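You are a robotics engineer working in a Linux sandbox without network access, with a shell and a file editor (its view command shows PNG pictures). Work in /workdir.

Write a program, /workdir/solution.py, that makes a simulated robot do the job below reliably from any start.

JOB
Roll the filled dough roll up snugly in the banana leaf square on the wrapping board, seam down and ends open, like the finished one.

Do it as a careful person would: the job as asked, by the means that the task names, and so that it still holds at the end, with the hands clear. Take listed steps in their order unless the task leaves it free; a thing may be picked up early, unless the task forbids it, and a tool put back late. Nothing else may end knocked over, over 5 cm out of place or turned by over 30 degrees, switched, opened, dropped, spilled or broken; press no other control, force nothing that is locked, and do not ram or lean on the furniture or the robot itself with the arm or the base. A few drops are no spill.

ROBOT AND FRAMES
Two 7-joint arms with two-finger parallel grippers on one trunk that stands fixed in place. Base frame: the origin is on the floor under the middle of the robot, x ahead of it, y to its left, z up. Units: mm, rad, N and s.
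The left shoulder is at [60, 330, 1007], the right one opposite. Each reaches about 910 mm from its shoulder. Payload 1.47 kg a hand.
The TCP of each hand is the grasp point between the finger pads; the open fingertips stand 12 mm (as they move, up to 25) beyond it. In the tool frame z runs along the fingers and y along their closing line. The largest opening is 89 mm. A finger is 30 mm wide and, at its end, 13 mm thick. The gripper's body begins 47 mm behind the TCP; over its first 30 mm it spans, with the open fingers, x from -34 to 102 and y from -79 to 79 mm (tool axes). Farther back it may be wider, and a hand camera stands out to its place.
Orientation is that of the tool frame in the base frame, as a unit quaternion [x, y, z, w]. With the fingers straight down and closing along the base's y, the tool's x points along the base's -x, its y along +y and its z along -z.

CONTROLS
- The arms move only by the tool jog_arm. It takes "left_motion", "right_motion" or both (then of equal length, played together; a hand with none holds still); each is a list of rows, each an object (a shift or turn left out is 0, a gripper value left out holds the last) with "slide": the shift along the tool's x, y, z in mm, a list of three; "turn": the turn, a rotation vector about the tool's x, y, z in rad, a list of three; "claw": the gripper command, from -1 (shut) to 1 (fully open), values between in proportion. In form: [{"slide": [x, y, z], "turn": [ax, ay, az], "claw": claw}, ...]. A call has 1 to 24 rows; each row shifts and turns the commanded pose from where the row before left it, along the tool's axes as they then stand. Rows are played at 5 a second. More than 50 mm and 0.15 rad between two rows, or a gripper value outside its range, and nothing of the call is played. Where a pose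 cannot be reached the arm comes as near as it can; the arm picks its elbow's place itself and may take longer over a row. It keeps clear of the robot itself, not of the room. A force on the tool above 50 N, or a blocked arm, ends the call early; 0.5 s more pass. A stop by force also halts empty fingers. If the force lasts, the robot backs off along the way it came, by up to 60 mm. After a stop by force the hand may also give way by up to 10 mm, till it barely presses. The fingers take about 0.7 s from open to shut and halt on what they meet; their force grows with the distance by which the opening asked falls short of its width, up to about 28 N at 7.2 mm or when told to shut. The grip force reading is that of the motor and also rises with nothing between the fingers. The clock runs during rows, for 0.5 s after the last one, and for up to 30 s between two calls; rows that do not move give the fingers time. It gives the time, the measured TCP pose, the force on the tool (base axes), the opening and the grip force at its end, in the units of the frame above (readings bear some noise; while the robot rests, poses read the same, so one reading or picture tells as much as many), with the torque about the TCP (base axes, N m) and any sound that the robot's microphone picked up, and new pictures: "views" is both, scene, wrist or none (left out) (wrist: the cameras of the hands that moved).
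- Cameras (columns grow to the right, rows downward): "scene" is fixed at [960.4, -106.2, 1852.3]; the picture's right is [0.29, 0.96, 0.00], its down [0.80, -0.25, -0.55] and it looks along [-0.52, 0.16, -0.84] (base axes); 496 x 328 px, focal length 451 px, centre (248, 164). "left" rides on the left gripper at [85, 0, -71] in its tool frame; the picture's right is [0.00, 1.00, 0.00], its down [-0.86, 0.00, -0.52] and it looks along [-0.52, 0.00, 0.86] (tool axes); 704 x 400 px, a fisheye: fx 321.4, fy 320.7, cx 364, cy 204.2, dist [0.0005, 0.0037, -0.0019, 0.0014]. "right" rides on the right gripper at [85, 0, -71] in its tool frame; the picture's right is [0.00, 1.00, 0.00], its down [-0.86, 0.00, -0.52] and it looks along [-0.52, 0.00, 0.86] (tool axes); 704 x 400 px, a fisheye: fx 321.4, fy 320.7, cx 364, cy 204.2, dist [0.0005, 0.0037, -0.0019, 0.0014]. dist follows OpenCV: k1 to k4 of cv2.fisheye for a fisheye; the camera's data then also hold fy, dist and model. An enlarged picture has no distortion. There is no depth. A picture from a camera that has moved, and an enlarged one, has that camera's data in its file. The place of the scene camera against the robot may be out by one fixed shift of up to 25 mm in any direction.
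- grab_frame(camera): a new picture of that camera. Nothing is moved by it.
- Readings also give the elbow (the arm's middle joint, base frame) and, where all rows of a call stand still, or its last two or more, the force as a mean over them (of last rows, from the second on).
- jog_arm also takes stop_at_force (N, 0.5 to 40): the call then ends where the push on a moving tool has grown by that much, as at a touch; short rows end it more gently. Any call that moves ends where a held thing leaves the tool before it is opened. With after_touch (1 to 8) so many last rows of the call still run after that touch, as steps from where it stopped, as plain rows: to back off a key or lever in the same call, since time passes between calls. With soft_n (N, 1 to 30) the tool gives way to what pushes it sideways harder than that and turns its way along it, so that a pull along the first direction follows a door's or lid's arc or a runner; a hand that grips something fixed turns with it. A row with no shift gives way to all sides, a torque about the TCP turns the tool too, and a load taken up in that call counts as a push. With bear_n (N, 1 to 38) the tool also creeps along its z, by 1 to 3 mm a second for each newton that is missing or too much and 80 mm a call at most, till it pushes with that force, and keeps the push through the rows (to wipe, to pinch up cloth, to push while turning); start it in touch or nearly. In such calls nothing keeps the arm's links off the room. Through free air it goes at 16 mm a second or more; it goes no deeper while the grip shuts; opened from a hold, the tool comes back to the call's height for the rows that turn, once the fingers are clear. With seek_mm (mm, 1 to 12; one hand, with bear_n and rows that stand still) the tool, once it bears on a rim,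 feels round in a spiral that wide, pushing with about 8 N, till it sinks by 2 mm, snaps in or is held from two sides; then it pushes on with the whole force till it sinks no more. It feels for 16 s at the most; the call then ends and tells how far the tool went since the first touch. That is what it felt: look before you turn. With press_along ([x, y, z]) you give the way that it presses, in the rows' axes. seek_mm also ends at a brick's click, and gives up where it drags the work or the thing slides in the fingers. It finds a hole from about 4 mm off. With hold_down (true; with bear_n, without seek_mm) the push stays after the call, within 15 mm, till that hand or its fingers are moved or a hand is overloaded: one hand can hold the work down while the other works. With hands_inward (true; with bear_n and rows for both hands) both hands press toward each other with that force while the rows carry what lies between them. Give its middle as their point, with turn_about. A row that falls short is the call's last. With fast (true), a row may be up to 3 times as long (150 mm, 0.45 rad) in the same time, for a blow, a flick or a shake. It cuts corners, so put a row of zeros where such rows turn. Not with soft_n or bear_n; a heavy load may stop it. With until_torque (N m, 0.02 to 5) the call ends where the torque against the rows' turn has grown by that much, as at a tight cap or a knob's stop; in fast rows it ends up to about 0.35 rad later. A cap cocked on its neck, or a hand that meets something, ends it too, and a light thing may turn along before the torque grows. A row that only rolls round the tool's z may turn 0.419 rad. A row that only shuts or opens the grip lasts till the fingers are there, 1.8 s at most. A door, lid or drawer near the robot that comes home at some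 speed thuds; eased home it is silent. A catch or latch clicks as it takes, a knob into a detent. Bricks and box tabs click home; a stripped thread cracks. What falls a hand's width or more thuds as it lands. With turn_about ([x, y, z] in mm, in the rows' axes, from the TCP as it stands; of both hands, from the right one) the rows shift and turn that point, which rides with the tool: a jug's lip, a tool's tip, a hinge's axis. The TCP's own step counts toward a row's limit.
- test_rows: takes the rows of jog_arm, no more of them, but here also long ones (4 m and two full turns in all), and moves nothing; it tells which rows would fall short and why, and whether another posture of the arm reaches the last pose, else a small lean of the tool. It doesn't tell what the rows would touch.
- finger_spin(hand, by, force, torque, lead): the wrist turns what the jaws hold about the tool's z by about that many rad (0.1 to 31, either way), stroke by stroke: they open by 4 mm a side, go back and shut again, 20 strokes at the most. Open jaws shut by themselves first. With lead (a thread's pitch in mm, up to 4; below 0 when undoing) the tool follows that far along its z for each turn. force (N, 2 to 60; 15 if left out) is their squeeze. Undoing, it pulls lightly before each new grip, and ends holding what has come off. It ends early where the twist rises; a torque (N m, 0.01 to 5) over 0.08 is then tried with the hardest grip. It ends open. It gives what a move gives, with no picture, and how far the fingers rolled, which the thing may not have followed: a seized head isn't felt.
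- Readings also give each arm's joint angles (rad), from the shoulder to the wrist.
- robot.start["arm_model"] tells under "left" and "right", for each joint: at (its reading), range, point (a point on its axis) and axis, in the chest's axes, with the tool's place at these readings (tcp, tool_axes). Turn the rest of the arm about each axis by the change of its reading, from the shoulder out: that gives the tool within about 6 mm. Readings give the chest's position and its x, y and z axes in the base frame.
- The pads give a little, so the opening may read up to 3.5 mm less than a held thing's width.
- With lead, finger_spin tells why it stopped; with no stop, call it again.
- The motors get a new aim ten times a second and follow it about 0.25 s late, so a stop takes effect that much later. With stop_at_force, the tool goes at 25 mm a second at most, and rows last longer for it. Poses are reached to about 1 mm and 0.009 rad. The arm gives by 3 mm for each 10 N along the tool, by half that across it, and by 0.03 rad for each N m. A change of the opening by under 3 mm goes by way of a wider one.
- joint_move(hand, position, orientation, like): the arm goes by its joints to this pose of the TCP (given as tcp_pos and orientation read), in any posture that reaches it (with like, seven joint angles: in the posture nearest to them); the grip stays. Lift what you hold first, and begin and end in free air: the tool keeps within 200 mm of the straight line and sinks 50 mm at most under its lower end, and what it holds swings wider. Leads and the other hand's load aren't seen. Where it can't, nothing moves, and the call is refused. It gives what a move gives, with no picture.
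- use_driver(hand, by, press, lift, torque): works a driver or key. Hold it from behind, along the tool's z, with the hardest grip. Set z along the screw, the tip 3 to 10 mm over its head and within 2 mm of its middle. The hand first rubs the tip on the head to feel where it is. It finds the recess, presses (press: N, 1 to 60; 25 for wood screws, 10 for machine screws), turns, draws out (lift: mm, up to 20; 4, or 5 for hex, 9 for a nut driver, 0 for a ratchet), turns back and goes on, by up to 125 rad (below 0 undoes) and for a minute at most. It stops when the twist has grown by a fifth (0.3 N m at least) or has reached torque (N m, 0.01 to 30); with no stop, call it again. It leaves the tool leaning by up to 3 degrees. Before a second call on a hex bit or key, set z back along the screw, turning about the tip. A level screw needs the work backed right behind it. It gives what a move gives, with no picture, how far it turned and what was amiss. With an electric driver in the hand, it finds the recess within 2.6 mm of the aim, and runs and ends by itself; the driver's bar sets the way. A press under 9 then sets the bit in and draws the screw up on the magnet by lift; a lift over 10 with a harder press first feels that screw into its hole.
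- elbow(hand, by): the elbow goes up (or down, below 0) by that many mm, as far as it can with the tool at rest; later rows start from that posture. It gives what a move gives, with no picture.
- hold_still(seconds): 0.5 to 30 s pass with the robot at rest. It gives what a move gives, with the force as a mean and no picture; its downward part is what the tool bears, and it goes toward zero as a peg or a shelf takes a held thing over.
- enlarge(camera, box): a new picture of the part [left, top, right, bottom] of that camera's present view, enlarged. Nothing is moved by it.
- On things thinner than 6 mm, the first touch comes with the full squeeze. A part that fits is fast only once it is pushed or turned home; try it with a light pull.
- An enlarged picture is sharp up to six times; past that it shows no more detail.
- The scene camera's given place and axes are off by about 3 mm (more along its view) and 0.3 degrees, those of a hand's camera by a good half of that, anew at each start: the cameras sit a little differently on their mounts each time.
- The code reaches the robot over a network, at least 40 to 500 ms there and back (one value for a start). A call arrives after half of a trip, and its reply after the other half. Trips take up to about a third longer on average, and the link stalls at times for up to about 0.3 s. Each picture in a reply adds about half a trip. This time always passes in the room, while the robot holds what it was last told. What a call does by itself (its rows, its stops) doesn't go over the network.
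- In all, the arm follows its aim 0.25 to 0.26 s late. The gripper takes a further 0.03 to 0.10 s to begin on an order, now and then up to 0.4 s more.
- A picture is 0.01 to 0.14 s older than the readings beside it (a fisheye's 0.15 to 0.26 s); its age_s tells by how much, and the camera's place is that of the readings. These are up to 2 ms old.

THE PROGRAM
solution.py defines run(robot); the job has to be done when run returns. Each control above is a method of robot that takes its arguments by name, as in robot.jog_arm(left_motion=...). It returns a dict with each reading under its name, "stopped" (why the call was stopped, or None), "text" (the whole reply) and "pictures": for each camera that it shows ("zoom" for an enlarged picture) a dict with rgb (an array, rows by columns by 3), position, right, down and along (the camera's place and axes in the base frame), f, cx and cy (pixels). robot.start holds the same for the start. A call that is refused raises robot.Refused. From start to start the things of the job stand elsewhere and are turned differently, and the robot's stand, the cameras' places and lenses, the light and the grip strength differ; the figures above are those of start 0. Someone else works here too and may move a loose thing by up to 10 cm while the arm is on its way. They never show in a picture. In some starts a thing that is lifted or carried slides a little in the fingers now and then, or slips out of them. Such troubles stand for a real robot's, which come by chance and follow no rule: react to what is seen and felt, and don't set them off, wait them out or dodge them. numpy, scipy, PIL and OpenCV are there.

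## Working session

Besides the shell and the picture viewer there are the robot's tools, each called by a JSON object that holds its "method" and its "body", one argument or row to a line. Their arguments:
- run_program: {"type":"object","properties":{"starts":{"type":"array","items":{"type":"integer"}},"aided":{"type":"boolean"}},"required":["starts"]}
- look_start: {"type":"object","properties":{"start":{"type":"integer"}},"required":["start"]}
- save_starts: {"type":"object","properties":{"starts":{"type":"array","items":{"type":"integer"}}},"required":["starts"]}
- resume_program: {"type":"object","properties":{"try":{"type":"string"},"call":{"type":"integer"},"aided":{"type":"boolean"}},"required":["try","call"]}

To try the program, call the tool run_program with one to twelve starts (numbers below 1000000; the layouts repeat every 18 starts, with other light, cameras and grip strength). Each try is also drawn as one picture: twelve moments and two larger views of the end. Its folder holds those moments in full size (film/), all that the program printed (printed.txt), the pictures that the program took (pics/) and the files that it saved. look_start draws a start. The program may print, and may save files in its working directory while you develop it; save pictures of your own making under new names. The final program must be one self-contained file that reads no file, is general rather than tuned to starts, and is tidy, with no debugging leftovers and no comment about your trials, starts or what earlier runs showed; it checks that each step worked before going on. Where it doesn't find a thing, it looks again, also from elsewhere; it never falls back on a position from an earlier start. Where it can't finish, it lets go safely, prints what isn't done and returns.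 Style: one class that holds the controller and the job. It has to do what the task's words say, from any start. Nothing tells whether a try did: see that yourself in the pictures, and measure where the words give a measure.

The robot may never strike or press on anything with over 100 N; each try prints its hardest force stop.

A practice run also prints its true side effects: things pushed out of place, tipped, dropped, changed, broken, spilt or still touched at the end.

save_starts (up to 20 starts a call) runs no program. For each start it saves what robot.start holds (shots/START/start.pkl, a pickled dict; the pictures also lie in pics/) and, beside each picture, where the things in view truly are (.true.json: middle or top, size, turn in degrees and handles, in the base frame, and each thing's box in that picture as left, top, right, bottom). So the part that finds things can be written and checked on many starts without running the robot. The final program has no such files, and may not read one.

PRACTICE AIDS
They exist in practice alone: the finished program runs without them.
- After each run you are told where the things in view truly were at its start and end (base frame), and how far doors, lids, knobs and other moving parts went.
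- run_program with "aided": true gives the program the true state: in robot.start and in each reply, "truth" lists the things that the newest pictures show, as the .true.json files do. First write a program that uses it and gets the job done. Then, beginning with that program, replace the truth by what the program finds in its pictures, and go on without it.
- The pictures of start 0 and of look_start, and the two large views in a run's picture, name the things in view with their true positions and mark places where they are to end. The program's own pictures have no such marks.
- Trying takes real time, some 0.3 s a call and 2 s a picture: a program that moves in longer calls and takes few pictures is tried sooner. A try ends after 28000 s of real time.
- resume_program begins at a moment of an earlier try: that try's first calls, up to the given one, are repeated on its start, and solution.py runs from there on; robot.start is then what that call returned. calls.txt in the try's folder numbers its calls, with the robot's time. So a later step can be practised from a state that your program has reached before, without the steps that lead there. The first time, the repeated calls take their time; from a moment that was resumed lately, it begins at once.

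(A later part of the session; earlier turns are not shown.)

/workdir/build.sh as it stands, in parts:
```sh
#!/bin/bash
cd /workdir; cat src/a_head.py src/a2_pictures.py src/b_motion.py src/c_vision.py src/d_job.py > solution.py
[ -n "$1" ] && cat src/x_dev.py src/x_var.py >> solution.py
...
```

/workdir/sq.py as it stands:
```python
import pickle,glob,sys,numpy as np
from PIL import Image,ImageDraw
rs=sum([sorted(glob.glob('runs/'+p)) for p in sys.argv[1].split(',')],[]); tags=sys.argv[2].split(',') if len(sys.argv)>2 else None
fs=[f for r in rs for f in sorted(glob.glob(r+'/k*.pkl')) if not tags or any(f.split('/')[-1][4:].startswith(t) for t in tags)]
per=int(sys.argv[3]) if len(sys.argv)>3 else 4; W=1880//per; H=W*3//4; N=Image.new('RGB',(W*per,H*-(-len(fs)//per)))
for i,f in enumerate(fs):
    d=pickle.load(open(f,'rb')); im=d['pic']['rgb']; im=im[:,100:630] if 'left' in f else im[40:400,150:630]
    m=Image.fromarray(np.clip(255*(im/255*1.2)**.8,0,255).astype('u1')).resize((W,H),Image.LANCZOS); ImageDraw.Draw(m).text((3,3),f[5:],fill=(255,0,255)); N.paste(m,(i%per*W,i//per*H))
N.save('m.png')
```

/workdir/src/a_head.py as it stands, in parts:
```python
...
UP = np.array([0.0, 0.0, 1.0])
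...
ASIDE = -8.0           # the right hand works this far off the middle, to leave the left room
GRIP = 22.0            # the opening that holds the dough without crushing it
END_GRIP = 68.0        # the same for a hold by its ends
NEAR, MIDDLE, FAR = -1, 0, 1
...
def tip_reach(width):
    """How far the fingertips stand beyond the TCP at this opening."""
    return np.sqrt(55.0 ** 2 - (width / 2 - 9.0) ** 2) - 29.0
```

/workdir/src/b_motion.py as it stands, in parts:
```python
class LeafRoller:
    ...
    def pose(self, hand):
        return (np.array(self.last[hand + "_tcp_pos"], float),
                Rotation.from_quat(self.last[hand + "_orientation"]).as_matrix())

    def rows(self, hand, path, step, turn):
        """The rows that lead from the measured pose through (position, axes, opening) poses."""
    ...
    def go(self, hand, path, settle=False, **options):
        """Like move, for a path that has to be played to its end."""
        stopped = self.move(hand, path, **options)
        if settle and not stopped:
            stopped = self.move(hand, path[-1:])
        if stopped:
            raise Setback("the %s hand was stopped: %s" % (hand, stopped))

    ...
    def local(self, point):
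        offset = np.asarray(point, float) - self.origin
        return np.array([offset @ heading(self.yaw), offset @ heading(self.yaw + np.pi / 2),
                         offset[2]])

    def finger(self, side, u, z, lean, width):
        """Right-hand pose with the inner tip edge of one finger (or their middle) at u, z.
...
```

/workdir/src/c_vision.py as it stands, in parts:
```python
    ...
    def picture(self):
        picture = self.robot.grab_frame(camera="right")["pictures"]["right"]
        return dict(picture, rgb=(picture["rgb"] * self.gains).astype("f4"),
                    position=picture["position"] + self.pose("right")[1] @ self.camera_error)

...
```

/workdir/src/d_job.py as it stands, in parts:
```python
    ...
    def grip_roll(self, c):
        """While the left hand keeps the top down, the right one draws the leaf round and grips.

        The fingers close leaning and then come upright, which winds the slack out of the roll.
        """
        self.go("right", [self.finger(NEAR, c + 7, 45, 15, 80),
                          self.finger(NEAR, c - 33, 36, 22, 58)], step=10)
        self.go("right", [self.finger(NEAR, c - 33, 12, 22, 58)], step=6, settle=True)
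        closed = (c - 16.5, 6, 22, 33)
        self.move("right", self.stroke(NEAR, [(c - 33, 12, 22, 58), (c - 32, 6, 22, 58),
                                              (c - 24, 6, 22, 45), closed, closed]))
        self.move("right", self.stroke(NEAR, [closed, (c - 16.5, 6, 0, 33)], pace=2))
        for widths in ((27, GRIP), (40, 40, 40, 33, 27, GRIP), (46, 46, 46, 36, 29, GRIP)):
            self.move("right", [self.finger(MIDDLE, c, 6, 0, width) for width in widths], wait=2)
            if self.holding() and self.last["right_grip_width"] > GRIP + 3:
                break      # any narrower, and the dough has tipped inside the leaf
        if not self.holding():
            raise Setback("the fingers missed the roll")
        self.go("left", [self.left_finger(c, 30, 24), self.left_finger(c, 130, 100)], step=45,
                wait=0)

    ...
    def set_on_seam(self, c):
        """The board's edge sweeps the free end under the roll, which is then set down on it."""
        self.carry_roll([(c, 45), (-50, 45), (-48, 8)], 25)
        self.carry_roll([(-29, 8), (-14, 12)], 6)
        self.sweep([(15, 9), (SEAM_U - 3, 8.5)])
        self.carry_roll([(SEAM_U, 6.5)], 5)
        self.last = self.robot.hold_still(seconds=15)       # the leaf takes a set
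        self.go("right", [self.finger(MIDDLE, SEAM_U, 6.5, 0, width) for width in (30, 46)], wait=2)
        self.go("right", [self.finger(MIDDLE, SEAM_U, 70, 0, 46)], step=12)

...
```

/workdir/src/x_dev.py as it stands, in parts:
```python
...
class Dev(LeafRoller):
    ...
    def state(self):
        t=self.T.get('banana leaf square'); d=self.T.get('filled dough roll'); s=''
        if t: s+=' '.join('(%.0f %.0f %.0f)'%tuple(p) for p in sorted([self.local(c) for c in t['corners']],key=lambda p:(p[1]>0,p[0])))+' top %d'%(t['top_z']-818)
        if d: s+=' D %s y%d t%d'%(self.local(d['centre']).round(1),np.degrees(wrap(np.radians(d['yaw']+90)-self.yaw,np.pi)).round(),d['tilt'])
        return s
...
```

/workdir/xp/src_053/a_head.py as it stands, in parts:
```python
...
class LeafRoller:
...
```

```bash
cd /workdir; awk '$2>255 && $2<312' runs/070_start45/calls.txt | tr '\n' ';'; python3 sq.py '070*' down,let,grip,hang,see_roll 4; python3 -c "
from PIL import Image
import glob
fs=sorted(glob.glob('runs/070_start45/s*.png')); N=Image.new('RGB',(1880,940))
for i,f in enumerate(fs[:8]): N.paste(Image.open(f).resize((470,470)),(i%4*470,i//4*470))
N.save('m1.png'); print(fs)"; ls runs/070_start45/film
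```

```text
133 256.6 s jog_arm;134 258.5 s jog_arm;135 260.4 s jog_arm;136 262.1 s jog_arm;137 263.7 s jog_arm;138 265.8 s jog_arm;139 267.5 s jog_arm;140 267.8 s grab_frame;141 270.7 s jog_arm;142 271.1 s grab_frame;143 272.8 s jog_arm;144 274.6 s jog_arm;145 275.9 s jog_arm;146 278.1 s jog_arm;147 279.7 s jog_arm;148 281.0 s jog_arm;149 283.9 s jog_arm;150 285.7 s jog_arm;151 286.9 s jog_arm;152 290.8 s jog_arm;153 293.4 s jog_arm;154 294.5 s jog_arm;155 301.9 s jog_arm;156 303.7 s jog_arm;157 304.1 s grab_frame;158 305.7 s jog_arm;159 307.9 s joint_move;160 310.4 s jog_arm;161 310.8 s grab_frame;['runs/070_start45/s10_hang.png', 'runs/070_start45/s11_sw0.png', 'runs/070_start45/s12_sw1.png', 'runs/070_start45/s13_sw2.png', 'runs/070_start45/s14_sw3.png', 'runs/070_start45/s15_sw4.png', 'runs/070_start45/s16_sw5.png', 'runs/070_start45/s17_roll.png']
00_139s.png
01_147s.png
02_165s.png
03_174s.png
04_195s.png
05_206s.png
06_231s.png
07_244s.png
08_273s.png
09_291s.png
10_325s.png
11_342s.png
```

View /workdir/m.png

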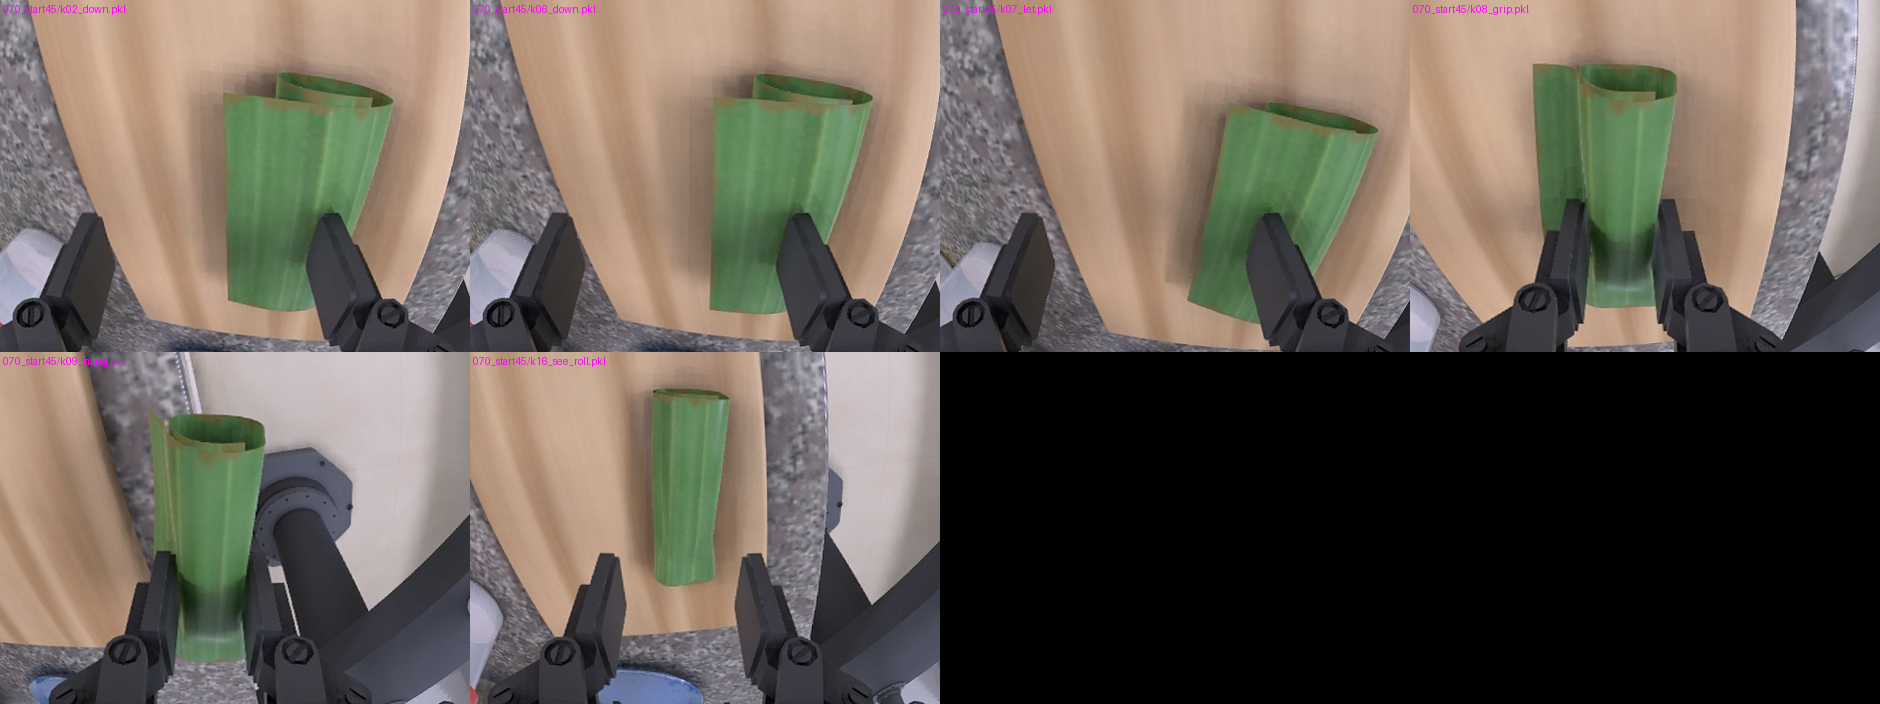

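View /workdir/m1.png

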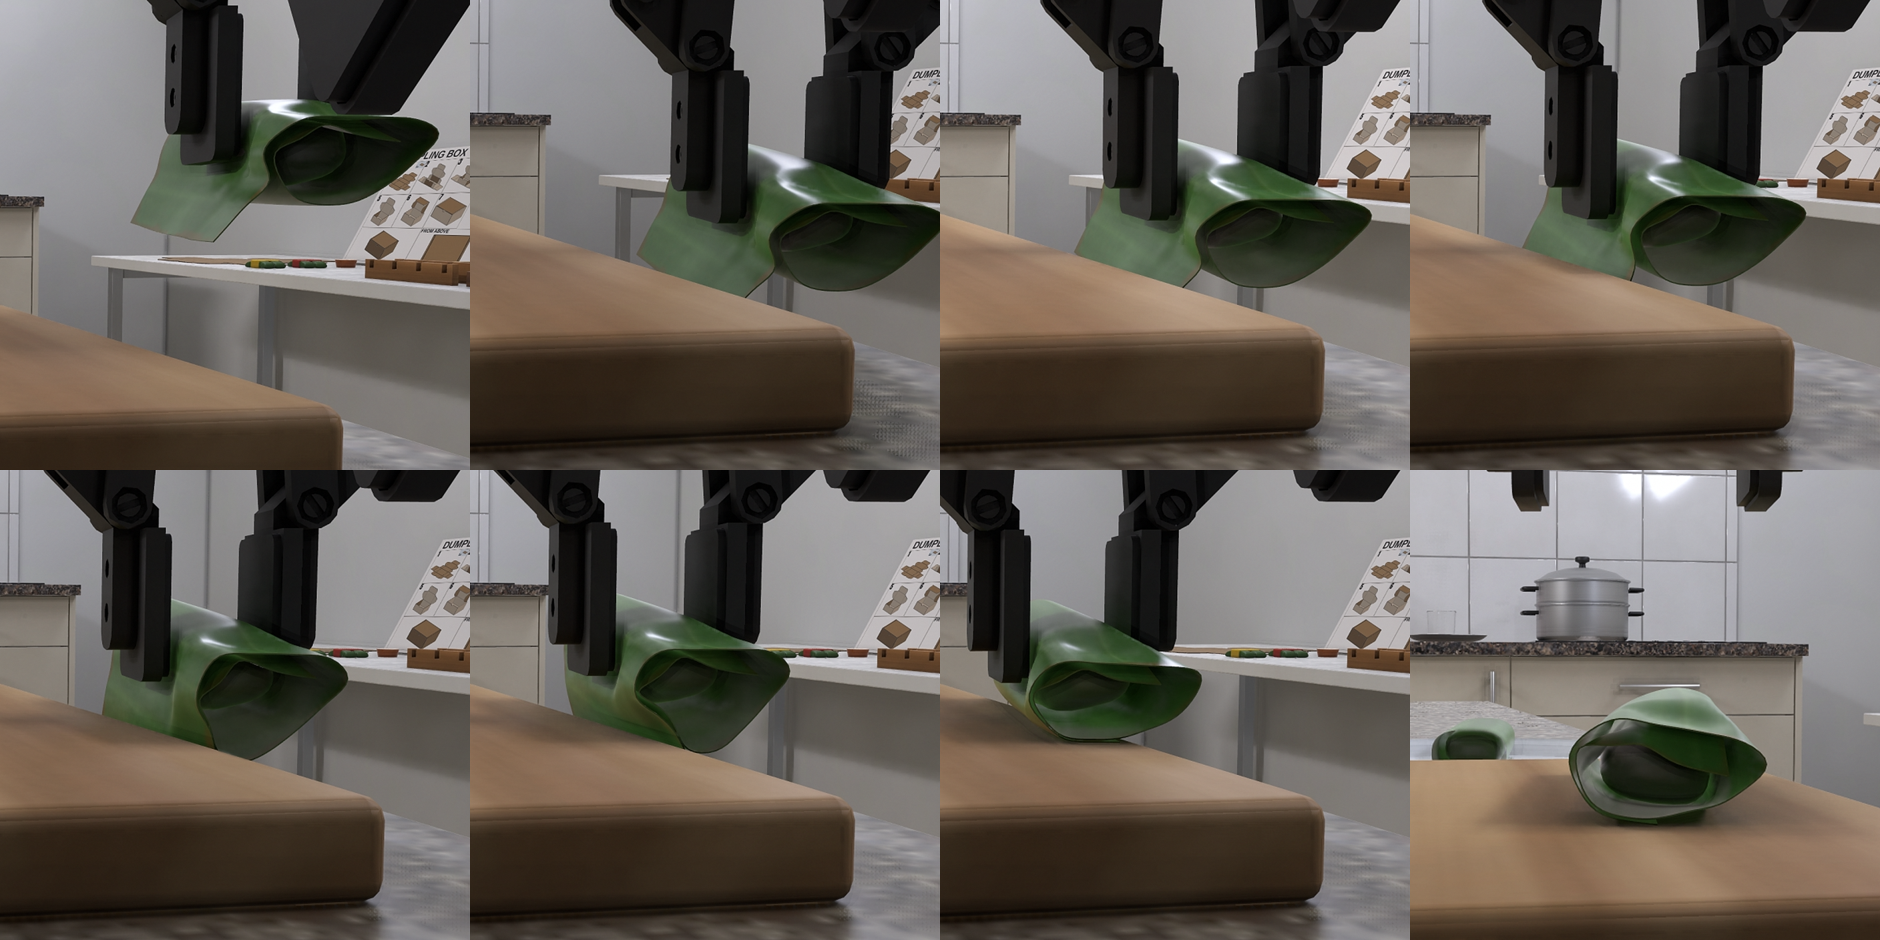

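```bash
cd /workdir; python3 - <<'E'
def sub(f,old,new):
    s=open(f).read(); assert s.count(old)==1,(f,old,s.count(old)); open(f,'w').write(s.replace(old,new))
sub('src/d_job.py','''(-48, 8)], 25)
        self.carry_roll([(-29, 8), (-14, 12)], 6)''','''(-48, 5)], 25)
        self.carry_roll([(-29, 5), (-14, 12)], 6)''')
sub('src/d_job.py','''        self.go("right", [self.finger(NEAR, c + 7, 45, 15, 80),
''','''        self.aside = GRIP_ASIDE
        self.go("right", [self.finger(NEAR, c + 7, 45, 15, 80),
''')
sub('src/a_head.py','GRIP = 22.0 ','GRIP_ASIDE = -4.0      # the same while it grips the roll\nGRIP = 22.0 ')
E
cat > src/x_exp.py <<'E'
class Dev(Dev):
    log=None
    def survey(self): return LeafRoller.survey(self)
    def play(self,hand,path,step=40.,turn=.14,wait=1,**k):
        n=len(self.rows(hand,path,step,turn))+wait; t=self.last['clock']
        r=super().play(hand,path,step=step,turn=turn,wait=wait,**k)
        if self.log is not None and hand=='right':
            self.log.append('%s'%self.local(self.origin+np.array(self.last['left_ft_force'])).round().astype(int))
            if self.last['clock']-t>n*.2+4: print('   slow %.1f'%(self.last['clock']-t),n,[l for l in self.last['text'].split('\n') if not l.startswith(('left_','right_','chest','clock'))])
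        if r and k.get('stop_at_force')==1.5: print('   touch',self.local(self.pose(hand)[0]-UP*tip_reach(GRIP)).round())
        return r
    def grip_roll(self,c):
        self.log=[]; super().grip_roll(c); print('   LF',''.join(self.log[2:]).replace('  ',' ')); self.log=None
    def carry_roll(self,places,step):
        super().carry_roll(places,step)
        if places[-1][0]==-48:
            self.tag='hang'; self.picture(); print('hang',self.state())
    def dough_on_leaf(self,u):
        r=super().dough_on_leaf(u); t=self.T.get('banana leaf square')
        if t: P=sorted([self.local(c) for c in t['corners']],key=lambda p:p[0]); print('long %.1f'%(r-(P[0][0]+P[1][0])/2),'dv %.0f'%((P[0][1]+P[1][1])/2))
        return r
E
cat > src/x_var.py <<'E'
VARIANTS={1:dict(REFOLD=1),10:dict(REFOLD=1),-1:{}}
E
./build.sh exp
```

```text
(no output)
```

{"method": "run_program", "body": {
  "starts": [1,10,38,41,44,45,48,49,50,51,52,53],
  "aided": true
}}

```text
start 1: the program ran to its end; ended at 356 s after 173 calls; force stops 0; side effects: none; picture: runs/071_start1/film.png
truly, at the start (base frame, mm): banana leaf square middle [646.0, 17.0, 818.0]; filled dough roll middle [462.0, 147.0, 813.0], turned 34.0 degrees; blue saucer middle [463.0, 186.0, 808.0], turned 139.0 degrees; wrapping board middle [648.0, 19.0, 809.0], turned -41.0 degrees; starch tub lid middle [728.0, 233.0, 897.0], turned 135.0 degrees; steel mixing bowl middle [651.0, 438.0, 845.0], turned 135.0 degrees; starch tub middle [728.0, 233.0, 850.0], turned 135.0 degrees; finished leaf roll middle [817.0, -166.0, 815.0], turned -53.0 degrees; white saucer middle [817.0, -166.0, 808.0], turned 135.0 degrees
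truly, at the end (base frame, mm): banana leaf square middle [637.0, 1.0, 830.0]; filled dough roll middle [633.0, -3.0, 827.0], turned -41.0 degrees; wrapping board middle [648.0, 19.0, 809.0], turned -41.0 degrees; blue saucer middle [463.0, 186.0, 808.0], turned 139.0 degrees; finished leaf roll middle [817.0, -166.0, 815.0], turned -53.0 degrees; white saucer middle [817.0, -166.0, 808.0], turned 135.0 degrees; starch tub lid middle [728.0, 233.0, 897.0], turned 135.0 degrees
  0. ]
long 97.8 dv -1
overh t149 c 74.2 (-25 -58 -4) (85 -61 6) (-22 57 -3) (90 55 10) top 31 D [74.4 -3.2  9. ] y-1 t7
A flap has sprung back; folding both again.
long 24.7 dv -2
Beginning anew: the leaf has not turned with the dough.
   STOP t221 out of reach move look_from
   REACH right [ -2.  -1. -33.] [0.515, 0.984, 0.038, 0.365, -0.035, 1.792, -1.895] move clock: 221.3
left_tcp_pos: [330.1, 519.9, 1150.1]
left_orientation: [0.0, 1.0, 0.002, 0.001]
left_ft_force: [-1.3, 0.0, 0.4]
left_moment: [-0.01, -0.03, -0.03]
left_grip_width: 0.0
left_gripper_force: 14.1
left_joint angles: [1.061, -1.056, -0.742, 1.869, -0.731, 2.058, -2.902]
left_elbow: [-22.7, 552.2, 1182.9]
right_tcp_pos: [638.0, 1.5, 1030.2]
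right_orientation: [0.352, 0.936, -0.001, 0.002]
r
   STOP t222 out of reach move look_from
   REACH right [ -2.  -1. -31.] [0.515, 0.974, 0.037, 0.379, -0.035, 1.787, -1.895] move clock: 222.4
left_tcp_pos: [330.1, 520.0, 1150.1]
left_orientation: [0.0, 1.0, 0.002, 0.001]
left_ft_force: [0.1, -0.3, -0.4]
left_moment: [-0.02, -0.01, 0.01]
left_grip_width: 0.0
left_gripper_force: 14.7
left_joint angles: [1.061, -1.054, -0.742, 1.869, -0.731, 2.058, -2.902]
left_elbow: [-22.7, 552.2, 1182.9]
right_tcp_pos: [637.4, 1.1, 1031.8]
right_orientation: [0.352, 0.936, 0.0, 0.002]
righ
Beginning anew: the leaf and the board are not to be seen.
   STOP t299 out of reach move look_from
   REACH right [ -1.  -0. -16.] [0.51, 0.918, 0.054, 0.436, -0.044, 1.785, -1.89] move clock: 299.2
left_tcp_pos: [330.1, 520.1, 1150.1]
left_orientation: [0.0, 1.0, 0.002, 0.001]
left_ft_force: [-0.2, 0.5, -0.9]
left_moment: [0.01, 0.01, 0.01]
left_grip_width: 0.0
left_gripper_force: 14.2
left_joint angles: [1.061, -1.054, -0.742, 1.869, -0.731, 2.056, -2.902]
left_elbow: [-22.7, 552.2, 1182.9]
right_tcp_pos: [631.1, -1.4, 1046.7]
right_orientation: [0.352, 0.936, 0.002, 0.0]
right
   STOP t300 out of reach move look_from
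   REACH right [ -2.  -0. -15.] [0.51, 0.918, 0.054, 0.429, -0.044, 1.792, -1.888] move clock: 300.2
left_tcp_pos: [330.1, 520.0, 1150.1]
left_orientation: [0.0, 1.0, 0.002, 0.001]
left_ft_force: [0.6, -0.2, -0.1]
left_moment: [0.03, 0.01, -0.03]
left_grip_width: 0.0
left_gripper_force: 14.6
left_joint angles: [1.061, -1.054, -0.742, 1.869, -0.731, 2.056, -2.902]
left_elbow: [-22.7, 552.2, 1182.9]
right_tcp_pos: [629.8, -1.5, 1048.3]
right_orientation: [0.353, 0.936, 0.001, 0.0]
righ
The dough is not rolled up in the leaf: the leaf and the board are not to be seen.

start 10: the program ran to its end; ended at 335 s after 209 calls; force stops 0; side effects: none; picture: runs/071_start10/film.png
truly, at the start (base frame, mm): banana leaf square middle [435.0, -150.0, 818.0]; filled dough roll middle [384.0, 150.0, 813.0], turned 57.0 degrees; wrapping board middle [438.0, -150.0, 809.0], turned -106.0 degrees; blue saucer middle [406.0, 137.0, 808.0], turned 89.0 degrees; finished leaf roll middle [410.0, -395.0, 815.0], turned -98.0 degrees; starch tub lid middle [630.0, -50.0, 897.0], turned 90.0 degrees; white saucer middle [410.0, -395.0, 808.0], turned 90.0 degrees; starch tub middle [630.0, -50.0, 850.0], turned 90.0 degrees
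truly, at the end (base frame, mm): banana leaf square middle [425.0, -144.0, 826.0]; filled dough roll middle [419.0, -143.0, 827.0], turned -96.0 degrees; finished leaf roll middle [410.0, -395.0, 815.0], turned -98.0 degrees; white saucer middle [410.0, -395.0, 808.0], turned 90.0 degrees; wrapping board middle [438.0, -150.0, 809.0], turned -106.0 degrees; starch tub lid middle [630.0, -50.0, 897.0], turned 90.0 degrees; starch tub middle [630.0, -50.0, 850.0], turned 90.0 degrees; banana leaf middle [635.0, -588.0, 808.0]; banana leaf middle [658.0, -585.0, 801.0]; bean tub lid middle [780.0, -35.0, 897.0], turned 90.0 degrees; bean tub middle [780.0, -35.0, 850.0], turned 90.0 degrees
variant {'REFOLD': 1}
cal [-0.3  0.6 -0. ]
long 92.4 dv -1
overh t151 c 71.3 (-21 -58 -2) (84 -58 12) (-21 57 -2) (88 57 9) top 34 D [71.4 -1.4  9. ] y-1 t9
A flap has sprung back; folding both again.
long 90.3 dv 0
long 89.6 dv 0
overh t212 c 70.9 (-20 -57 -7) (128 -59 8) (-18 58 -7) (128 56 10) top 10 D [71.4 -1.4  9. ] y-1 t9
A flap has sprung back; folding both again.
long 90.3 dv 0
long 89.0 dv 2
overh t250 c 70.3 (-20 -56 -7) (82 -59 6) (-16 59 -7) (88 57 11) top 40 D [71.4 -1.4  9. ] y-1 t10
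A flap has sprung back; folding both again.
Beginning anew: the dough does not lie where it was put down.
Beginning anew: the leaf is not to be seen.
The dough is not rolled up in the leaf: the leaf is not to be seen.

start 38: the program ran to its end; ended at 280 s after 145 calls; force stops 0; side effects: none; picture: runs/071_start38/film.png
truly, at the start (base frame, mm): banana leaf square middle [638.0, -140.0, 818.0]; filled dough roll middle [450.0, 54.0, 813.0], turned -1.0 degrees; blue saucer middle [448.0, 83.0, 808.0], turned 145.0 degrees; wrapping board middle [640.0, -138.0, 809.0], turned -45.0 degrees; starch tub lid middle [728.0, 92.0, 897.0], turned 135.0 degrees; steel mixing bowl middle [651.0, 297.0, 845.0], turned 135.0 degrees
truly, at the end (base frame, mm): banana leaf square middle [610.0, -174.0, 829.0]; filled dough roll middle [610.0, -174.0, 827.0], turned -45.0 degrees; blue saucer middle [448.0, 83.0, 808.0], turned 145.0 degrees; wrapping board middle [640.0, -138.0, 809.0], turned -45.0 degrees; starch tub lid middle [728.0, 92.0, 897.0], turned 135.0 degrees; starch tub middle [728.0, 92.0, 850.0], turned 135.0 degrees; finished leaf roll middle [817.0, -308.0, 815.0], turned -53.0 degrees; white saucer middle [817.0, -308.0, 808.0], turned 135.0 degrees; steel mixing bowl middle [651.0, 297.0, 845.0], turned 135.0 degrees; bean tub lid middle [824.0, 209.0, 897.0], turned 135.0 degrees; bean tub middle [824.0, 209.0, 850.0], turned 135.0 degrees
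variant {}
cal [-1.2  1.   0. ]
   STOP t52 stopped in row 10 (right hand): the held thing left the tool; the comm move carry
   hold? False 22.1 0.0 stopped in row 10 (right hand): the held thing left the tool t 52.8
   hold? False 22.1 0.0 stopped in row 10 (right hand): the held thing left the tool t 52.8
The dough is not in the hand; looking for it again.
long 90.1 dv -5
overh t153 c 71.4 (-19 -62 -2) (86 -62 7) (-19 53 -2) (87 53 10) top 33 D [72.1 -3.2  9. ] y0 t6
let (50 -63 12) (108 -65 11) (49 52 15) (111 51 9) top 19 D [73.5 -3.2  9. ] y0 t3
   w 26.4 17.1
grip   t202 (60 -63 9) (111 -59 0) (51 50 4) (108 56 0) top 28 D [72.1 -4.6 10. ] y0 t9
   LF [0 0 0][0 0 0][0 0 0][1 0 0]
hang (-60 -62 7) (-26 -59 -22) (-68 51 7) (-24 55 -18) top 26 D [-49.5  -5.1   7. ] y0 t10
roll t237 33..65 (35 -63 14) (65 -66 11) (30 51 10) (68 53 4) top 27 D [50.9 -6.1  9. ] y0 t2
roll t277 33..65 (35 -63 14) (65 -66 11) (30 51 10) (68 53 4) top 27 D [50.9 -6.1  9. ] y0 t2
The roll lies closed on the board, seam down.

start 41: the program ran to its end; ended at 390 s after 208 calls; force stops 0; side effects: none; picture: runs/071_start41/film.png
truly, at the start (base frame, mm): banana leaf square middle [652.0, -128.0, 818.0]; filled dough roll middle [389.0, -14.0, 808.0], turned -65.0 degrees; blue saucer middle [470.0, 39.0, 808.0], turned 135.0 degrees; starch tub lid middle [728.0, 92.0, 897.0], turned 135.0 degrees; steel mixing bowl middle [651.0, 297.0, 845.0], turned 135.0 degrees; wrapping board middle [654.0, -125.0, 809.0], turned -38.0 degrees; starch tub middle [728.0, 92.0, 850.0], turned 135.0 degrees
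truly, at the end (base frame, mm): banana leaf square middle [627.0, -160.0, 829.0]; filled dough roll middle [627.0, -161.0, 827.0], turned 142.0 degrees; blue saucer middle [470.0, 39.0, 808.0], turned 135.0 degrees; wrapping board middle [654.0, -125.0, 809.0], turned -38.0 degrees; starch tub lid middle [728.0, 92.0, 897.0], turned 135.0 degrees; starch tub middle [728.0, 92.0, 850.0], turned 135.0 degrees; finished leaf roll middle [817.0, -308.0, 815.0], turned -53.0 degrees; white saucer middle [817.0, -308.0, 808.0], turned 135.0 degrees; steel mixing bowl middle [651.0, 297.0, 845.0], turned 135.0 degrees; bean tub lid middle [824.0, 209.0, 897.0], turned 135.0 degrees; bean tub middle [824.0, 209.0, 850.0], turned 135.0 degrees
variant {}
cal [-2.7  0.7  0. ]
hold [0. 0. 0.] 68.0
long 89.7 dv 0
overh t251 c 71.3 (-20 -58 -1) (84 -59 6) (-17 58 -1) (87 56 5) top 32 D [71.5 -0.3  9. ] y-1 t4
let (48 -59 11) (106 -63 12) (52 56 17) (113 52 8) top 19 D [72.1 -1.1  9. ] y-1 t4
   w 26.2 17.5
grip   t304 (56 -58 6) (113 -54 0) (49 54 12) (108 61 0) top 23 D [72.9 -0.5  9. ] y-1 t9
   LF [0 0 0][0 1 0][-1 -1 1][1 0 0]
hang (-63 -59 4) (-15 -54 -16) (-72 54 8) (-23 60 -16) top 23 D [-48.1  -0.9   8. ] y-1 t10
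   touch [38. -3.  8.]
roll t344 32..67 (36 -58 6) (68 -59 9) (27 55 13) (68 61 5) top 24 D [51.5 -0.9  9. ] y0 t3
roll t387 32..67 (36 -58 6) (68 -59 9) (27 55 13) (68 61 5) top 24 D [51.5 -0.9  9. ] y0 t2
The roll lies closed on the board, seam down.

start 44: the program ran to its end; ended at 298 s after 144 calls; force stops 0; side effects: none; picture: runs/071_start44/film.png
truly, at the start (base frame, mm): banana leaf square middle [445.0, -142.0, 818.0]; filled dough roll middle [481.0, 163.0, 813.0], turned -176.0 degrees; blue saucer middle [494.0, 120.0, 808.0], turned 111.0 degrees; starch tub lid middle [630.0, -50.0, 897.0], turned 90.0 degrees; wrapping board middle [448.0, -142.0, 809.0], turned -94.0 degrees; starch tub middle [630.0, -50.0, 850.0], turned 90.0 degrees; finished leaf roll middle [410.0, -395.0, 815.0], turned -98.0 degrees; white saucer middle [410.0, -395.0, 808.0], turned 90.0 degrees; steel mixing bowl middle [720.0, 150.0, 845.0], turned 90.0 degrees; bean tub lid middle [780.0, -35.0, 897.0], turned 90.0 degrees
truly, at the end (base frame, mm): banana leaf square middle [405.0, -141.0, 828.0]; filled dough roll middle [404.0, -140.0, 827.0], turned 87.0 degrees; blue saucer middle [494.0, 120.0, 808.0], turned 111.0 degrees; wrapping board middle [451.0, -142.0, 809.0], turned -94.0 degrees; starch tub lid middle [630.0, -50.0, 897.0], turned 90.0 degrees; starch tub middle [630.0, -50.0, 850.0], turned 90.0 degrees; steel mixing bowl middle [720.0, 150.0, 845.0], turned 90.0 degrees; finished leaf roll middle [410.0, -395.0, 815.0], turned -98.0 degrees; white saucer middle [410.0, -395.0, 808.0], turned 90.0 degrees; bean tub lid middle [780.0, -35.0, 897.0], turned 90.0 degrees; bean tub middle [780.0, -35.0, 850.0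], turned 90.0 degrees
variant {}
cal [0.6 0.  0. ]
nudged
long 91.8 dv -4
overh t154 c 72.0 (-19 -62 -1) (84 -60 7) (-21 53 -1) (86 56 9) top 33 D [71.2 -1.5  9. ] y1 t4
let (53 -61 15) (112 -62 7) (52 54 13) (115 53 3) top 20 D [72.2 -1.5  9. ] y1 t1
   w 26.2 13.3
grip   t211 (61 -61 9) (122 -53 16) (52 52 5) (111 58 0) top 21 D [72.2 -1.5  9. ] y0 t11
   LF [0 1 0][0 0 0][0 0 0][0 0 0]
hang (-59 -62 7) (1 -53 1) (-69 52 3) (-19 57 -17) top 19 D [-48.   -2.6   7. ] y0 t11
   touch [-1. -4. 10.]
   touch [ 3. -4. 12.]
roll t252 34..68 (35 -61 5) (71 -60 1) (30 53 6) (64 56 7) top 23 D [52.2 -1.8  9. ] y1 t3
roll t295 33..68 (35 -61 5) (71 -60 1) (30 53 6) (64 56 6) top 22 D [52.2 -1.8  9. ] y1 t3
The roll lies closed on the board, seam down.

start 45: the program ran to its end; ended at 313 s after 140 calls; force stops 0; side effects: none; picture: runs/071_start45/film.png
truly, at the start (base frame, mm): banana leaf square middle [615.0, -148.0, 818.0]; filled dough roll middle [461.0, 132.0, 813.0], turned 16.0 degrees; blue saucer middle [468.0, 86.0, 808.0], turned 129.0 degrees; wrapping board middle [617.0, -146.0, 809.0], turned -47.0 degrees; steel mixing bowl middle [615.0, 262.0, 845.0], turned 135.0 degrees; starch tub lid middle [693.0, 57.0, 897.0], turned 135.0 degrees
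truly, at the end (base frame, mm): banana leaf square middle [586.0, -175.0, 829.0]; filled dough roll middle [588.0, -177.0, 827.0], turned -46.0 degrees; blue saucer middle [468.0, 86.0, 808.0], turned 129.0 degrees; wrapping board middle [617.0, -146.0, 809.0], turned -47.0 degrees; starch tub lid middle [693.0, 57.0, 897.0], turned 135.0 degrees; starch tub middle [693.0, 57.0, 850.0], turned 135.0 degrees; finished leaf roll middle [781.0, -343.0, 815.0], turned -53.0 degrees; white saucer middle [781.0, -343.0, 808.0], turned 135.0 degrees; steel mixing bowl middle [615.0, 262.0, 845.0], turned 135.0 degrees; bean tub lid middle [788.0, 173.0, 897.0], turned 135.0 degrees; bean tub middle [788.0, 173.0, 850.0], turned 135.0 degrees
variant {}
cal [ 3.2 -0.1 -0. ]
nudged
   STOP t129 stopped in row 9 (right hand): the held thing left the tool; the comma move carry
long 96.9 dv 6
overh t168 c 73.1 (-28 -51 -4) (83 -60 11) (-19 64 -2) (90 55 6) top 30 D [72.5 -2.2  9. ] y-1 t3
let (46 -57 12) (108 -62 5) (58 57 15) (117 52 3) top 21 D [72.5 -2.2  9. ] y-1 t2
   w 27.2 16.2
grip   t226 (62 -59 9) (114 -53 0) (52 55 11) (109 62 0) top 27 D [73.9 -3.5 10. ] y2 t4
   LF [0 0 1][0 0 0][-1 0 0][0 0 0]
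hang (-59 -59 7) (-14 -52 -18) (-71 55 7) (-27 63 -17) top 24 D [-48.5  -3.4   7. ] y2 t4
roll t266 33..67 (38 -59 10) (68 -60 9) (29 56 14) (66 62 5) top 25 D [52.7 -3.   9. ] y1 t7
roll t309 33..68 (38 -59 9) (68 -60 9) (29 56 14) (66 62 5) top 24 D [52.7 -3.   9. ] y1 t7
The roll lies closed on the board, seam down.

start 48: the program ran to its end; ended at 352 s after 173 calls; force stops 0; side effects: none; picture: runs/071_start48/film.png
truly, at the start (base frame, mm): banana leaf square middle [590.0, -64.0, 818.0]; filled dough roll middle [419.0, 151.0, 813.0], turned -136.0 degrees; blue saucer middle [388.0, 143.0, 808.0], turned 127.0 degrees; wrapping board middle [592.0, -61.0, 809.0], turned -43.0 degrees; starch tub lid middle [658.0, 163.0, 897.0], turned 135.0 degrees; finished leaf roll middle [746.0, -237.0, 815.0], turned -53.0 degrees; white saucer middle [746.0, -237.0, 808.0], turned 135.0 degrees; starch tub middle [658.0, 163.0, 850.0], turned 135.0 degrees; steel mixing bowl middle [580.0, 368.0, 845.0], turned 135.0 degrees
truly, at the end (base frame, mm): banana leaf square middle [574.0, -83.0, 830.0]; filled dough roll middle [572.0, -85.0, 827.0], turned 134.0 degrees; wrapping board middle [592.0, -61.0, 809.0], turned -43.0 degrees; finished leaf roll middle [746.0, -237.0, 815.0], turned -53.0 degrees; white saucer middle [746.0, -237.0, 808.0], turned 135.0 degrees; steel mixing bowl middle [580.0, 368.0, 845.0], turned 135.0 degrees
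variant {}
cal [-0.3 -0.3  0. ]
long 89.9 dv 0
overh t222 c 72.2 (-19 -57 -1) (87 -58 12) (-17 58 -1) (88 56 5) top 30 D [72.1 -1.7  9. ] y0 t2
let (48 -57 10) (105 -57 7) (47 57 7) (105 58 10) top 19 D [73.5 -1.7  9. ] y0 t3
   w 25.6 8.5
grip   t280 (58 -59 4) (111 -58 0) (55 55 11) (114 56 0) top 25 D [74.2 -3.9 10. ] y-2 t28
   LF [0 0 0][0 0 0][0 0 1][0 0 1]
   STOP t282 stopped in row 2 (right hand): the held thing left the tool; the comma move carry
   hold? False 21.9 0.0 stopped in row 2 (right hand): the held thing left the tool; t 282.6
   hold? False 21.9 0.0 stopped in row 2 (right hand): the held thing left the tool; t 282.6
Beginning anew: the roll slipped from the fingers.
Beginning anew: the leaf is not to be seen.
The dough is not rolled up in the leaf: the leaf is not to be seen.

start 49: the program ran to its end; ended at 306 s after 140 calls; force stops 0; side effects: none; picture: runs/071_start49/film.png
truly, at the start (base frame, mm): banana leaf square middle [607.0, -158.0, 818.0]; filled dough roll middle [445.0, 24.0, 813.0], turned 174.0 degrees; wrapping board middle [609.0, -156.0, 809.0], turned -51.0 degrees; blue saucer middle [440.0, 69.0, 808.0], turned 112.0 degrees; starch tub lid middle [693.0, 57.0, 897.0], turned 135.0 degrees; steel mixing bowl middle [615.0, 262.0, 845.0], turned 135.0 degrees; starch tub middle [693.0, 57.0, 850.0], turned 135.0 degrees
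truly, at the end (base frame, mm): banana leaf square middle [576.0, -185.0, 830.0]; filled dough roll middle [574.0, -187.0, 827.0], turned 129.0 degrees; blue saucer middle [440.0, 69.0, 808.0], turned 112.0 degrees; wrapping board middle [609.0, -156.0, 809.0], turned -51.0 degrees; starch tub lid middle [693.0, 57.0, 897.0], turned 135.0 degrees; starch tub middle [693.0, 57.0, 850.0], turned 135.0 degrees; finished leaf roll middle [781.0, -343.0, 815.0], turned -53.0 degrees; white saucer middle [781.0, -343.0, 808.0], turned 135.0 degrees; steel mixing bowl middle [615.0, 262.0, 845.0], turned 135.0 degrees; bean tub lid middle [788.0, 173.0, 897.0], turned 135.0 degrees; bean tub middle [788.0, 173.0, 850.0], turned 135.0 degrees
variant {}
cal [-0.6 -0.9 -0. ]
nudged
long 89.3 dv -1
overh t162 c 71.9 (-19 -58 -1) (85 -60 6) (-16 56 -1) (87 54 6) top 34 D [72. -2.  9.] y0 t6
let (48 -60 11) (103 -58 10) (48 55 7) (103 57 11) top 21 D [72.8 -2.6  9. ] y1 t6
   hold? False 20.5 24.2 None t 216.9
   w 26.3 15.3
grip   t221 (55 -59 14) (105 -57 0) (49 54 4) (107 57 5) top 26 D [68.4 -1.6  9. ] y0 t15
   LF [0 0 0][0 0 0][0 1 0][0 0 1][1 0 0]
hang (-60 -60 22) (-13 -58 -1) (-67 54 11) (-14 57 -4) top 34 D [-48.1  -2.3  17. ] y1 t15
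roll t259 32..69 (36 -62 8) (70 -61 7) (31 53 16) (67 56 11) top 26 D [50.9 -4.1  9. ] y0 t2
roll t302 32..69 (35 -61 7) (70 -61 6) (30 53 15) (67 56 11) top 25 D [49.5 -4.3  9. ] y0 t4
The roll lies closed on the board, seam down.

start 50: the program ran to its end; ended at 307 s after 172 calls; force stops 0; side effects: none; picture: runs/071_start50/film.png
truly, at the start (base frame, mm): banana leaf square middle [666.0, -33.0, 818.0]; filled dough roll middle [390.0, 218.0, 808.0], turned -123.0 degrees; blue saucer middle [441.0, 132.0, 808.0], turned 121.0 degrees; starch tub lid middle [728.0, 163.0, 897.0], turned 135.0 degrees; steel mixing bowl middle [651.0, 368.0, 845.0], turned 135.0 degrees; starch tub middle [728.0, 163.0, 850.0], turned 135.0 degrees; wrapping board middle [668.0, -32.0, 809.0], turned -52.0 degrees
truly, at the end (base frame, mm): banana leaf square middle [640.0, -60.0, 827.0]; filled dough roll middle [637.0, -65.0, 827.0], turned -51.0 degrees; blue saucer middle [442.0, 132.0, 808.0], turned 121.0 degrees; wrapping board middle [668.0, -32.0, 809.0], turned -52.0 degrees; starch tub lid middle [728.0, 163.0, 897.0], turned 135.0 degrees; starch tub middle [728.0, 163.0, 850.0], turned 135.0 degrees; steel mixing bowl middle [651.0, 368.0, 845.0], turned 135.0 degrees; finished leaf roll middle [817.0, -237.0, 815.0], turned -53.0 degrees; white saucer middle [817.0, -237.0, 808.0], turned 135.0 degrees; bean tub lid middle [824.0, 279.0, 897.0], turned 135.0 degrees; bean tub middle [824.0, 279.0, 850.0], turned 135.0 degrees
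variant {}
   refused 0 hover the right arm found no way
cal [-0.4 -1.5 -0. ]
hold [-3.  2.  0.] 68.0
long 97.5 dv -5
overh t183 c 72.8 (-24 -63 -3) (86 -60 7) (-26 52 -4) (86 54 2) top 35 D [72.4 -3.5  9. ] y2 t6
let (50 -62 10) (115 -64 7) (51 52 18) (116 51 2) top 20 D [72.4 -3.5  9. ] y3 t4
   w 25.7 15.6
grip   t230 (62 -62 9) (123 -59 0) (55 54 9) (125 56 0) top 25 D [73.3 -5.5  9. ] y2 t16
   LF [-1 0 -1][ 1 -1 0][ 1 1 -1][0 0 0]
hang (-60 -64 7) (-1 -59 -9) (-66 52 8) (-7 55 -18) top 24 D [-48.9  -7.5   8. ] y2 t17
roll t264 35..72 (38 -63 8) (70 -64 6) (34 52 12) (72 56 8) top 25 D [49.9 -6.2  9. ] y1 t6
roll t304 35..72 (38 -63 8) (70 -64 6) (34 52 12) (72 56 8) top 25 D [49.9 -6.2  9. ] y1 t6
The roll lies closed on the board, seam down.

start 51: the program ran to its end; ended at 308 s after 153 calls; force stops 0; side effects: none; picture: runs/071_start51/film.png
truly, at the start (base frame, mm): banana leaf square middle [614.0, -174.0, 818.0]; filled dough roll middle [342.0, 28.0, 808.0], turned 63.0 degrees; wrapping board middle [616.0, -172.0, 809.0], turned -42.0 degrees; blue saucer middle [435.0, 4.0, 808.0], turned 135.0 degrees; starch tub lid middle [693.0, 57.0, 897.0], turned 135.0 degrees
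truly, at the end (base frame, mm): banana leaf square middle [587.0, -204.0, 830.0]; filled dough roll middle [586.0, -205.0, 827.0], turned 138.0 degrees; blue saucer middle [435.0, 4.0, 808.0], turned 135.0 degrees; wrapping board middle [616.0, -172.0, 809.0], turned -42.0 degrees; starch tub lid middle [693.0, 57.0, 897.0], turned 135.0 degrees; starch tub middle [693.0, 57.0, 850.0], turned 135.0 degrees; finished leaf roll middle [781.0, -343.0, 815.0], turned -53.0 degrees; white saucer middle [781.0, -343.0, 808.0], turned 135.0 degrees; steel mixing bowl middle [615.0, 262.0, 845.0], turned 135.0 degrees; bean tub lid middle [788.0, 173.0, 897.0], turned 135.0 degrees; bean tub middle [788.0, 173.0, 850.0], turned 135.0 degrees
variant {}
cal [-1.8 -0.2  0. ]
hold [0. 0. 0.] 68.0
long 89.8 dv 1
overh t173 c 71.8 (-19 -57 -1) (85 -58 6) (-17 59 -1) (87 57 5) top 28 D [72.2  0.3  9. ] y0 t2
let (47 -58 10) (105 -61 6) (51 57 14) (110 54 7) top 19 D [72.9 -0.5  9. ] y0 t3
   w 26.8 11.0
grip   t225 (60 -56 9) (109 -57 0) (54 58 8) (116 56 0) top 25 D [73.6  0.2  9. ] y0 t0
   LF [0 0 0][0 0 0][0 1 0][-1 1 0]
hang (-61 -58 9) (-21 -57 -16) (-66 56 7) (-19 55 -18) top 25 D [-48.2  -0.8   8. ] y0 t0
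roll t262 36..68 (37 -57 12) (68 -59 6) (33 57 14) (72 58 9) top 26 D [51.6 -0.8  9. ] y0 t0
roll t305 36..68 (37 -57 12) (68 -59 6) (33 57 13) (72 58 9) top 25 D [51.6 -0.8  9. ] y0 t2
The roll lies closed on the board, seam down.

start 52: the program ran to its end; ended at 270 s after 131 calls; force stops 0; side effects: none; picture: runs/071_start52/film.png
truly, at the start (base frame, mm): banana leaf square middle [567.0, -65.0, 818.0]; filled dough roll middle [495.0, 193.0, 813.0], turned -121.0 degrees; blue saucer middle [460.0, 205.0, 808.0], turned 133.0 degrees; starch tub lid middle [658.0, 163.0, 897.0], turned 135.0 degrees; steel mixing bowl middle [580.0, 368.0, 845.0], turned 135.0 degrees; starch tub middle [658.0, 163.0, 850.0], turned 135.0 degrees; wrapping board middle [569.0, -63.0, 809.0], turned -47.0 degrees; bean tub lid middle [753.0, 279.0, 897.0], turned 135.0 degrees; bean tub middle [753.0, 279.0, 850.0], turned 135.0 degrees
truly, at the end (base frame, mm): banana leaf square middle [541.0, -97.0, 828.0]; filled dough roll middle [539.0, -97.0, 827.0], turned 133.0 degrees; blue saucer middle [460.0, 205.0, 808.0], turned 133.0 degrees; wrapping board middle [569.0, -63.0, 809.0], turned -47.0 degrees; starch tub lid middle [658.0, 163.0, 897.0], turned 135.0 degrees; starch tub middle [658.0, 163.0, 850.0], turned 135.0 degrees; finished leaf roll middle [746.0, -237.0, 815.0], turned -53.0 degrees; white saucer middle [746.0, -237.0, 808.0], turned 135.0 degrees; steel mixing bowl middle [580.0, 368.0, 845.0], turned 135.0 degrees; bean tub lid middle [753.0, 279.0, 897.0], turned 135.0 degrees; bean tub middle [753.0, 279.0, 850.0], turned 135.0 degrees
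variant {}
cal [1.3 0.9 0. ]
long 96.5 dv -5
overh t137 c 74.2 (-22 -62 -2) (88 -62 6) (-23 53 -3) (90 54 10) top 32 D [74.1 -1.5  9. ] y1 t1
let (49 -62 8) (111 -71 9) (58 53 14) (123 43 0) top 21 D [74.8 -2.2  9. ] y1 t1
   w 27.0 9.2
grip   t189 (59 -62 4) (122 -59 0) (52 51 5) (117 55 0) top 24 D [74.1 -2.9  8. ] y-1 t5
   LF [0 0 0][0 0 0][0 0 0][0 0 1]
hang (-62 -62 9) (-15 -58 -17) (-69 51 2) (-18 53 -17) top 24 D [-49.   -3.2   8. ] y-1 t6
roll t225 32..67 (37 -62 6) (68 -63 8) (30 52 7) (66 55 8) top 26 D [50.8 -3.1  9. ] y0 t4
roll t267 32..67 (37 -62 6) (68 -63 9) (30 52 7) (66 55 8) top 26 D [50.8 -3.1  9. ] y0 t3
The roll lies closed on the board, seam down.

start 53: the program ran to its end; ended at 282 s after 138 calls; force stops 0; side effects: none; picture: runs/071_start53/film.png
truly, at the start (base frame, mm): banana leaf square middle [532.0, -34.0, 818.0]; filled dough roll middle [369.0, 200.0, 813.0], turned -43.0 degrees; blue saucer middle [369.0, 200.0, 808.0], turned 137.0 degrees; starch tub lid middle [622.0, 198.0, 897.0], turned 135.0 degrees; wrapping board middle [534.0, -32.0, 809.0], turned -45.0 degrees; starch tub middle [622.0, 198.0, 850.0], turned 135.0 degrees; steel mixing bowl middle [544.0, 403.0, 845.0], turned 135.0 degrees; bean tub lid middle [718.0, 315.0, 897.0], turned 135.0 degrees; bean tub middle [718.0, 315.0, 850.0], turned 135.0 degrees; finished leaf roll middle [710.0, -202.0, 815.0], turned -53.0 degrees
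truly, at the end (base frame, mm): banana leaf square middle [503.0, -64.0, 829.0]; filled dough roll middle [503.0, -64.0, 827.0], turned 135.0 degrees; blue saucer middle [369.0, 200.0, 807.0], turned 137.0 degrees; wrapping board middle [534.0, -32.0, 809.0], turned -45.0 degrees; starch tub lid middle [622.0, 198.0, 897.0], turned 135.0 degrees; starch tub middle [622.0, 198.0, 850.0], turned 135.0 degrees; finished leaf roll middle [710.0, -202.0, 815.0], turned -53.0 degrees; white saucer middle [711.0, -202.0, 808.0], turned 135.0 degrees; steel mixing bowl middle [544.0, 403.0, 845.0], turned 135.0 degrees; bean tub lid middle [718.0, 315.0, 897.0], turned 135.0 degrees; bean tub middle [718.0, 315.0, 850.0], turned 135.0 degrees
variant {}
cal [-1.7 -0.2  0. ]
long 97.4 dv -2
overh t149 c 75.2 (-21 -59 -2) (89 -57 6) (-23 56 -2) (90 57 9) top 32 D [75.   1.5  9. ] y1 t1
let (52 -59 10) (116 -61 8) (52 57 16) (117 54 0) top 19 D [75.7  0.8  9. ] y1 t1
   w 26.4 10.2
grip   t201 (65 -59 7) (123 -53 0) (56 56 9) (117 63 0) top 25 D [75.7 -0.6  9. ] y0 t11
   LF [ 0 1 -1][0 0 0][0 1 0][0 0 1]
hang (-60 -59 14) (-19 -52 -26) (-67 56 8) (-20 62 -20) top 25 D [-48.   -0.6   9. ] y0 t11
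roll t238 36..66 (40 -58 8) (66 -59 7) (32 57 12) (65 62 5) top 26 D [51.7  0.7  9. ] y0 t3
roll t279 35..66 (39 -57 14) (66 -59 7) (32 57 12) (65 62 6) top 26 D [51.7  0.7  9. ] y0 t2
The roll lies closed on the board, seam down.
```

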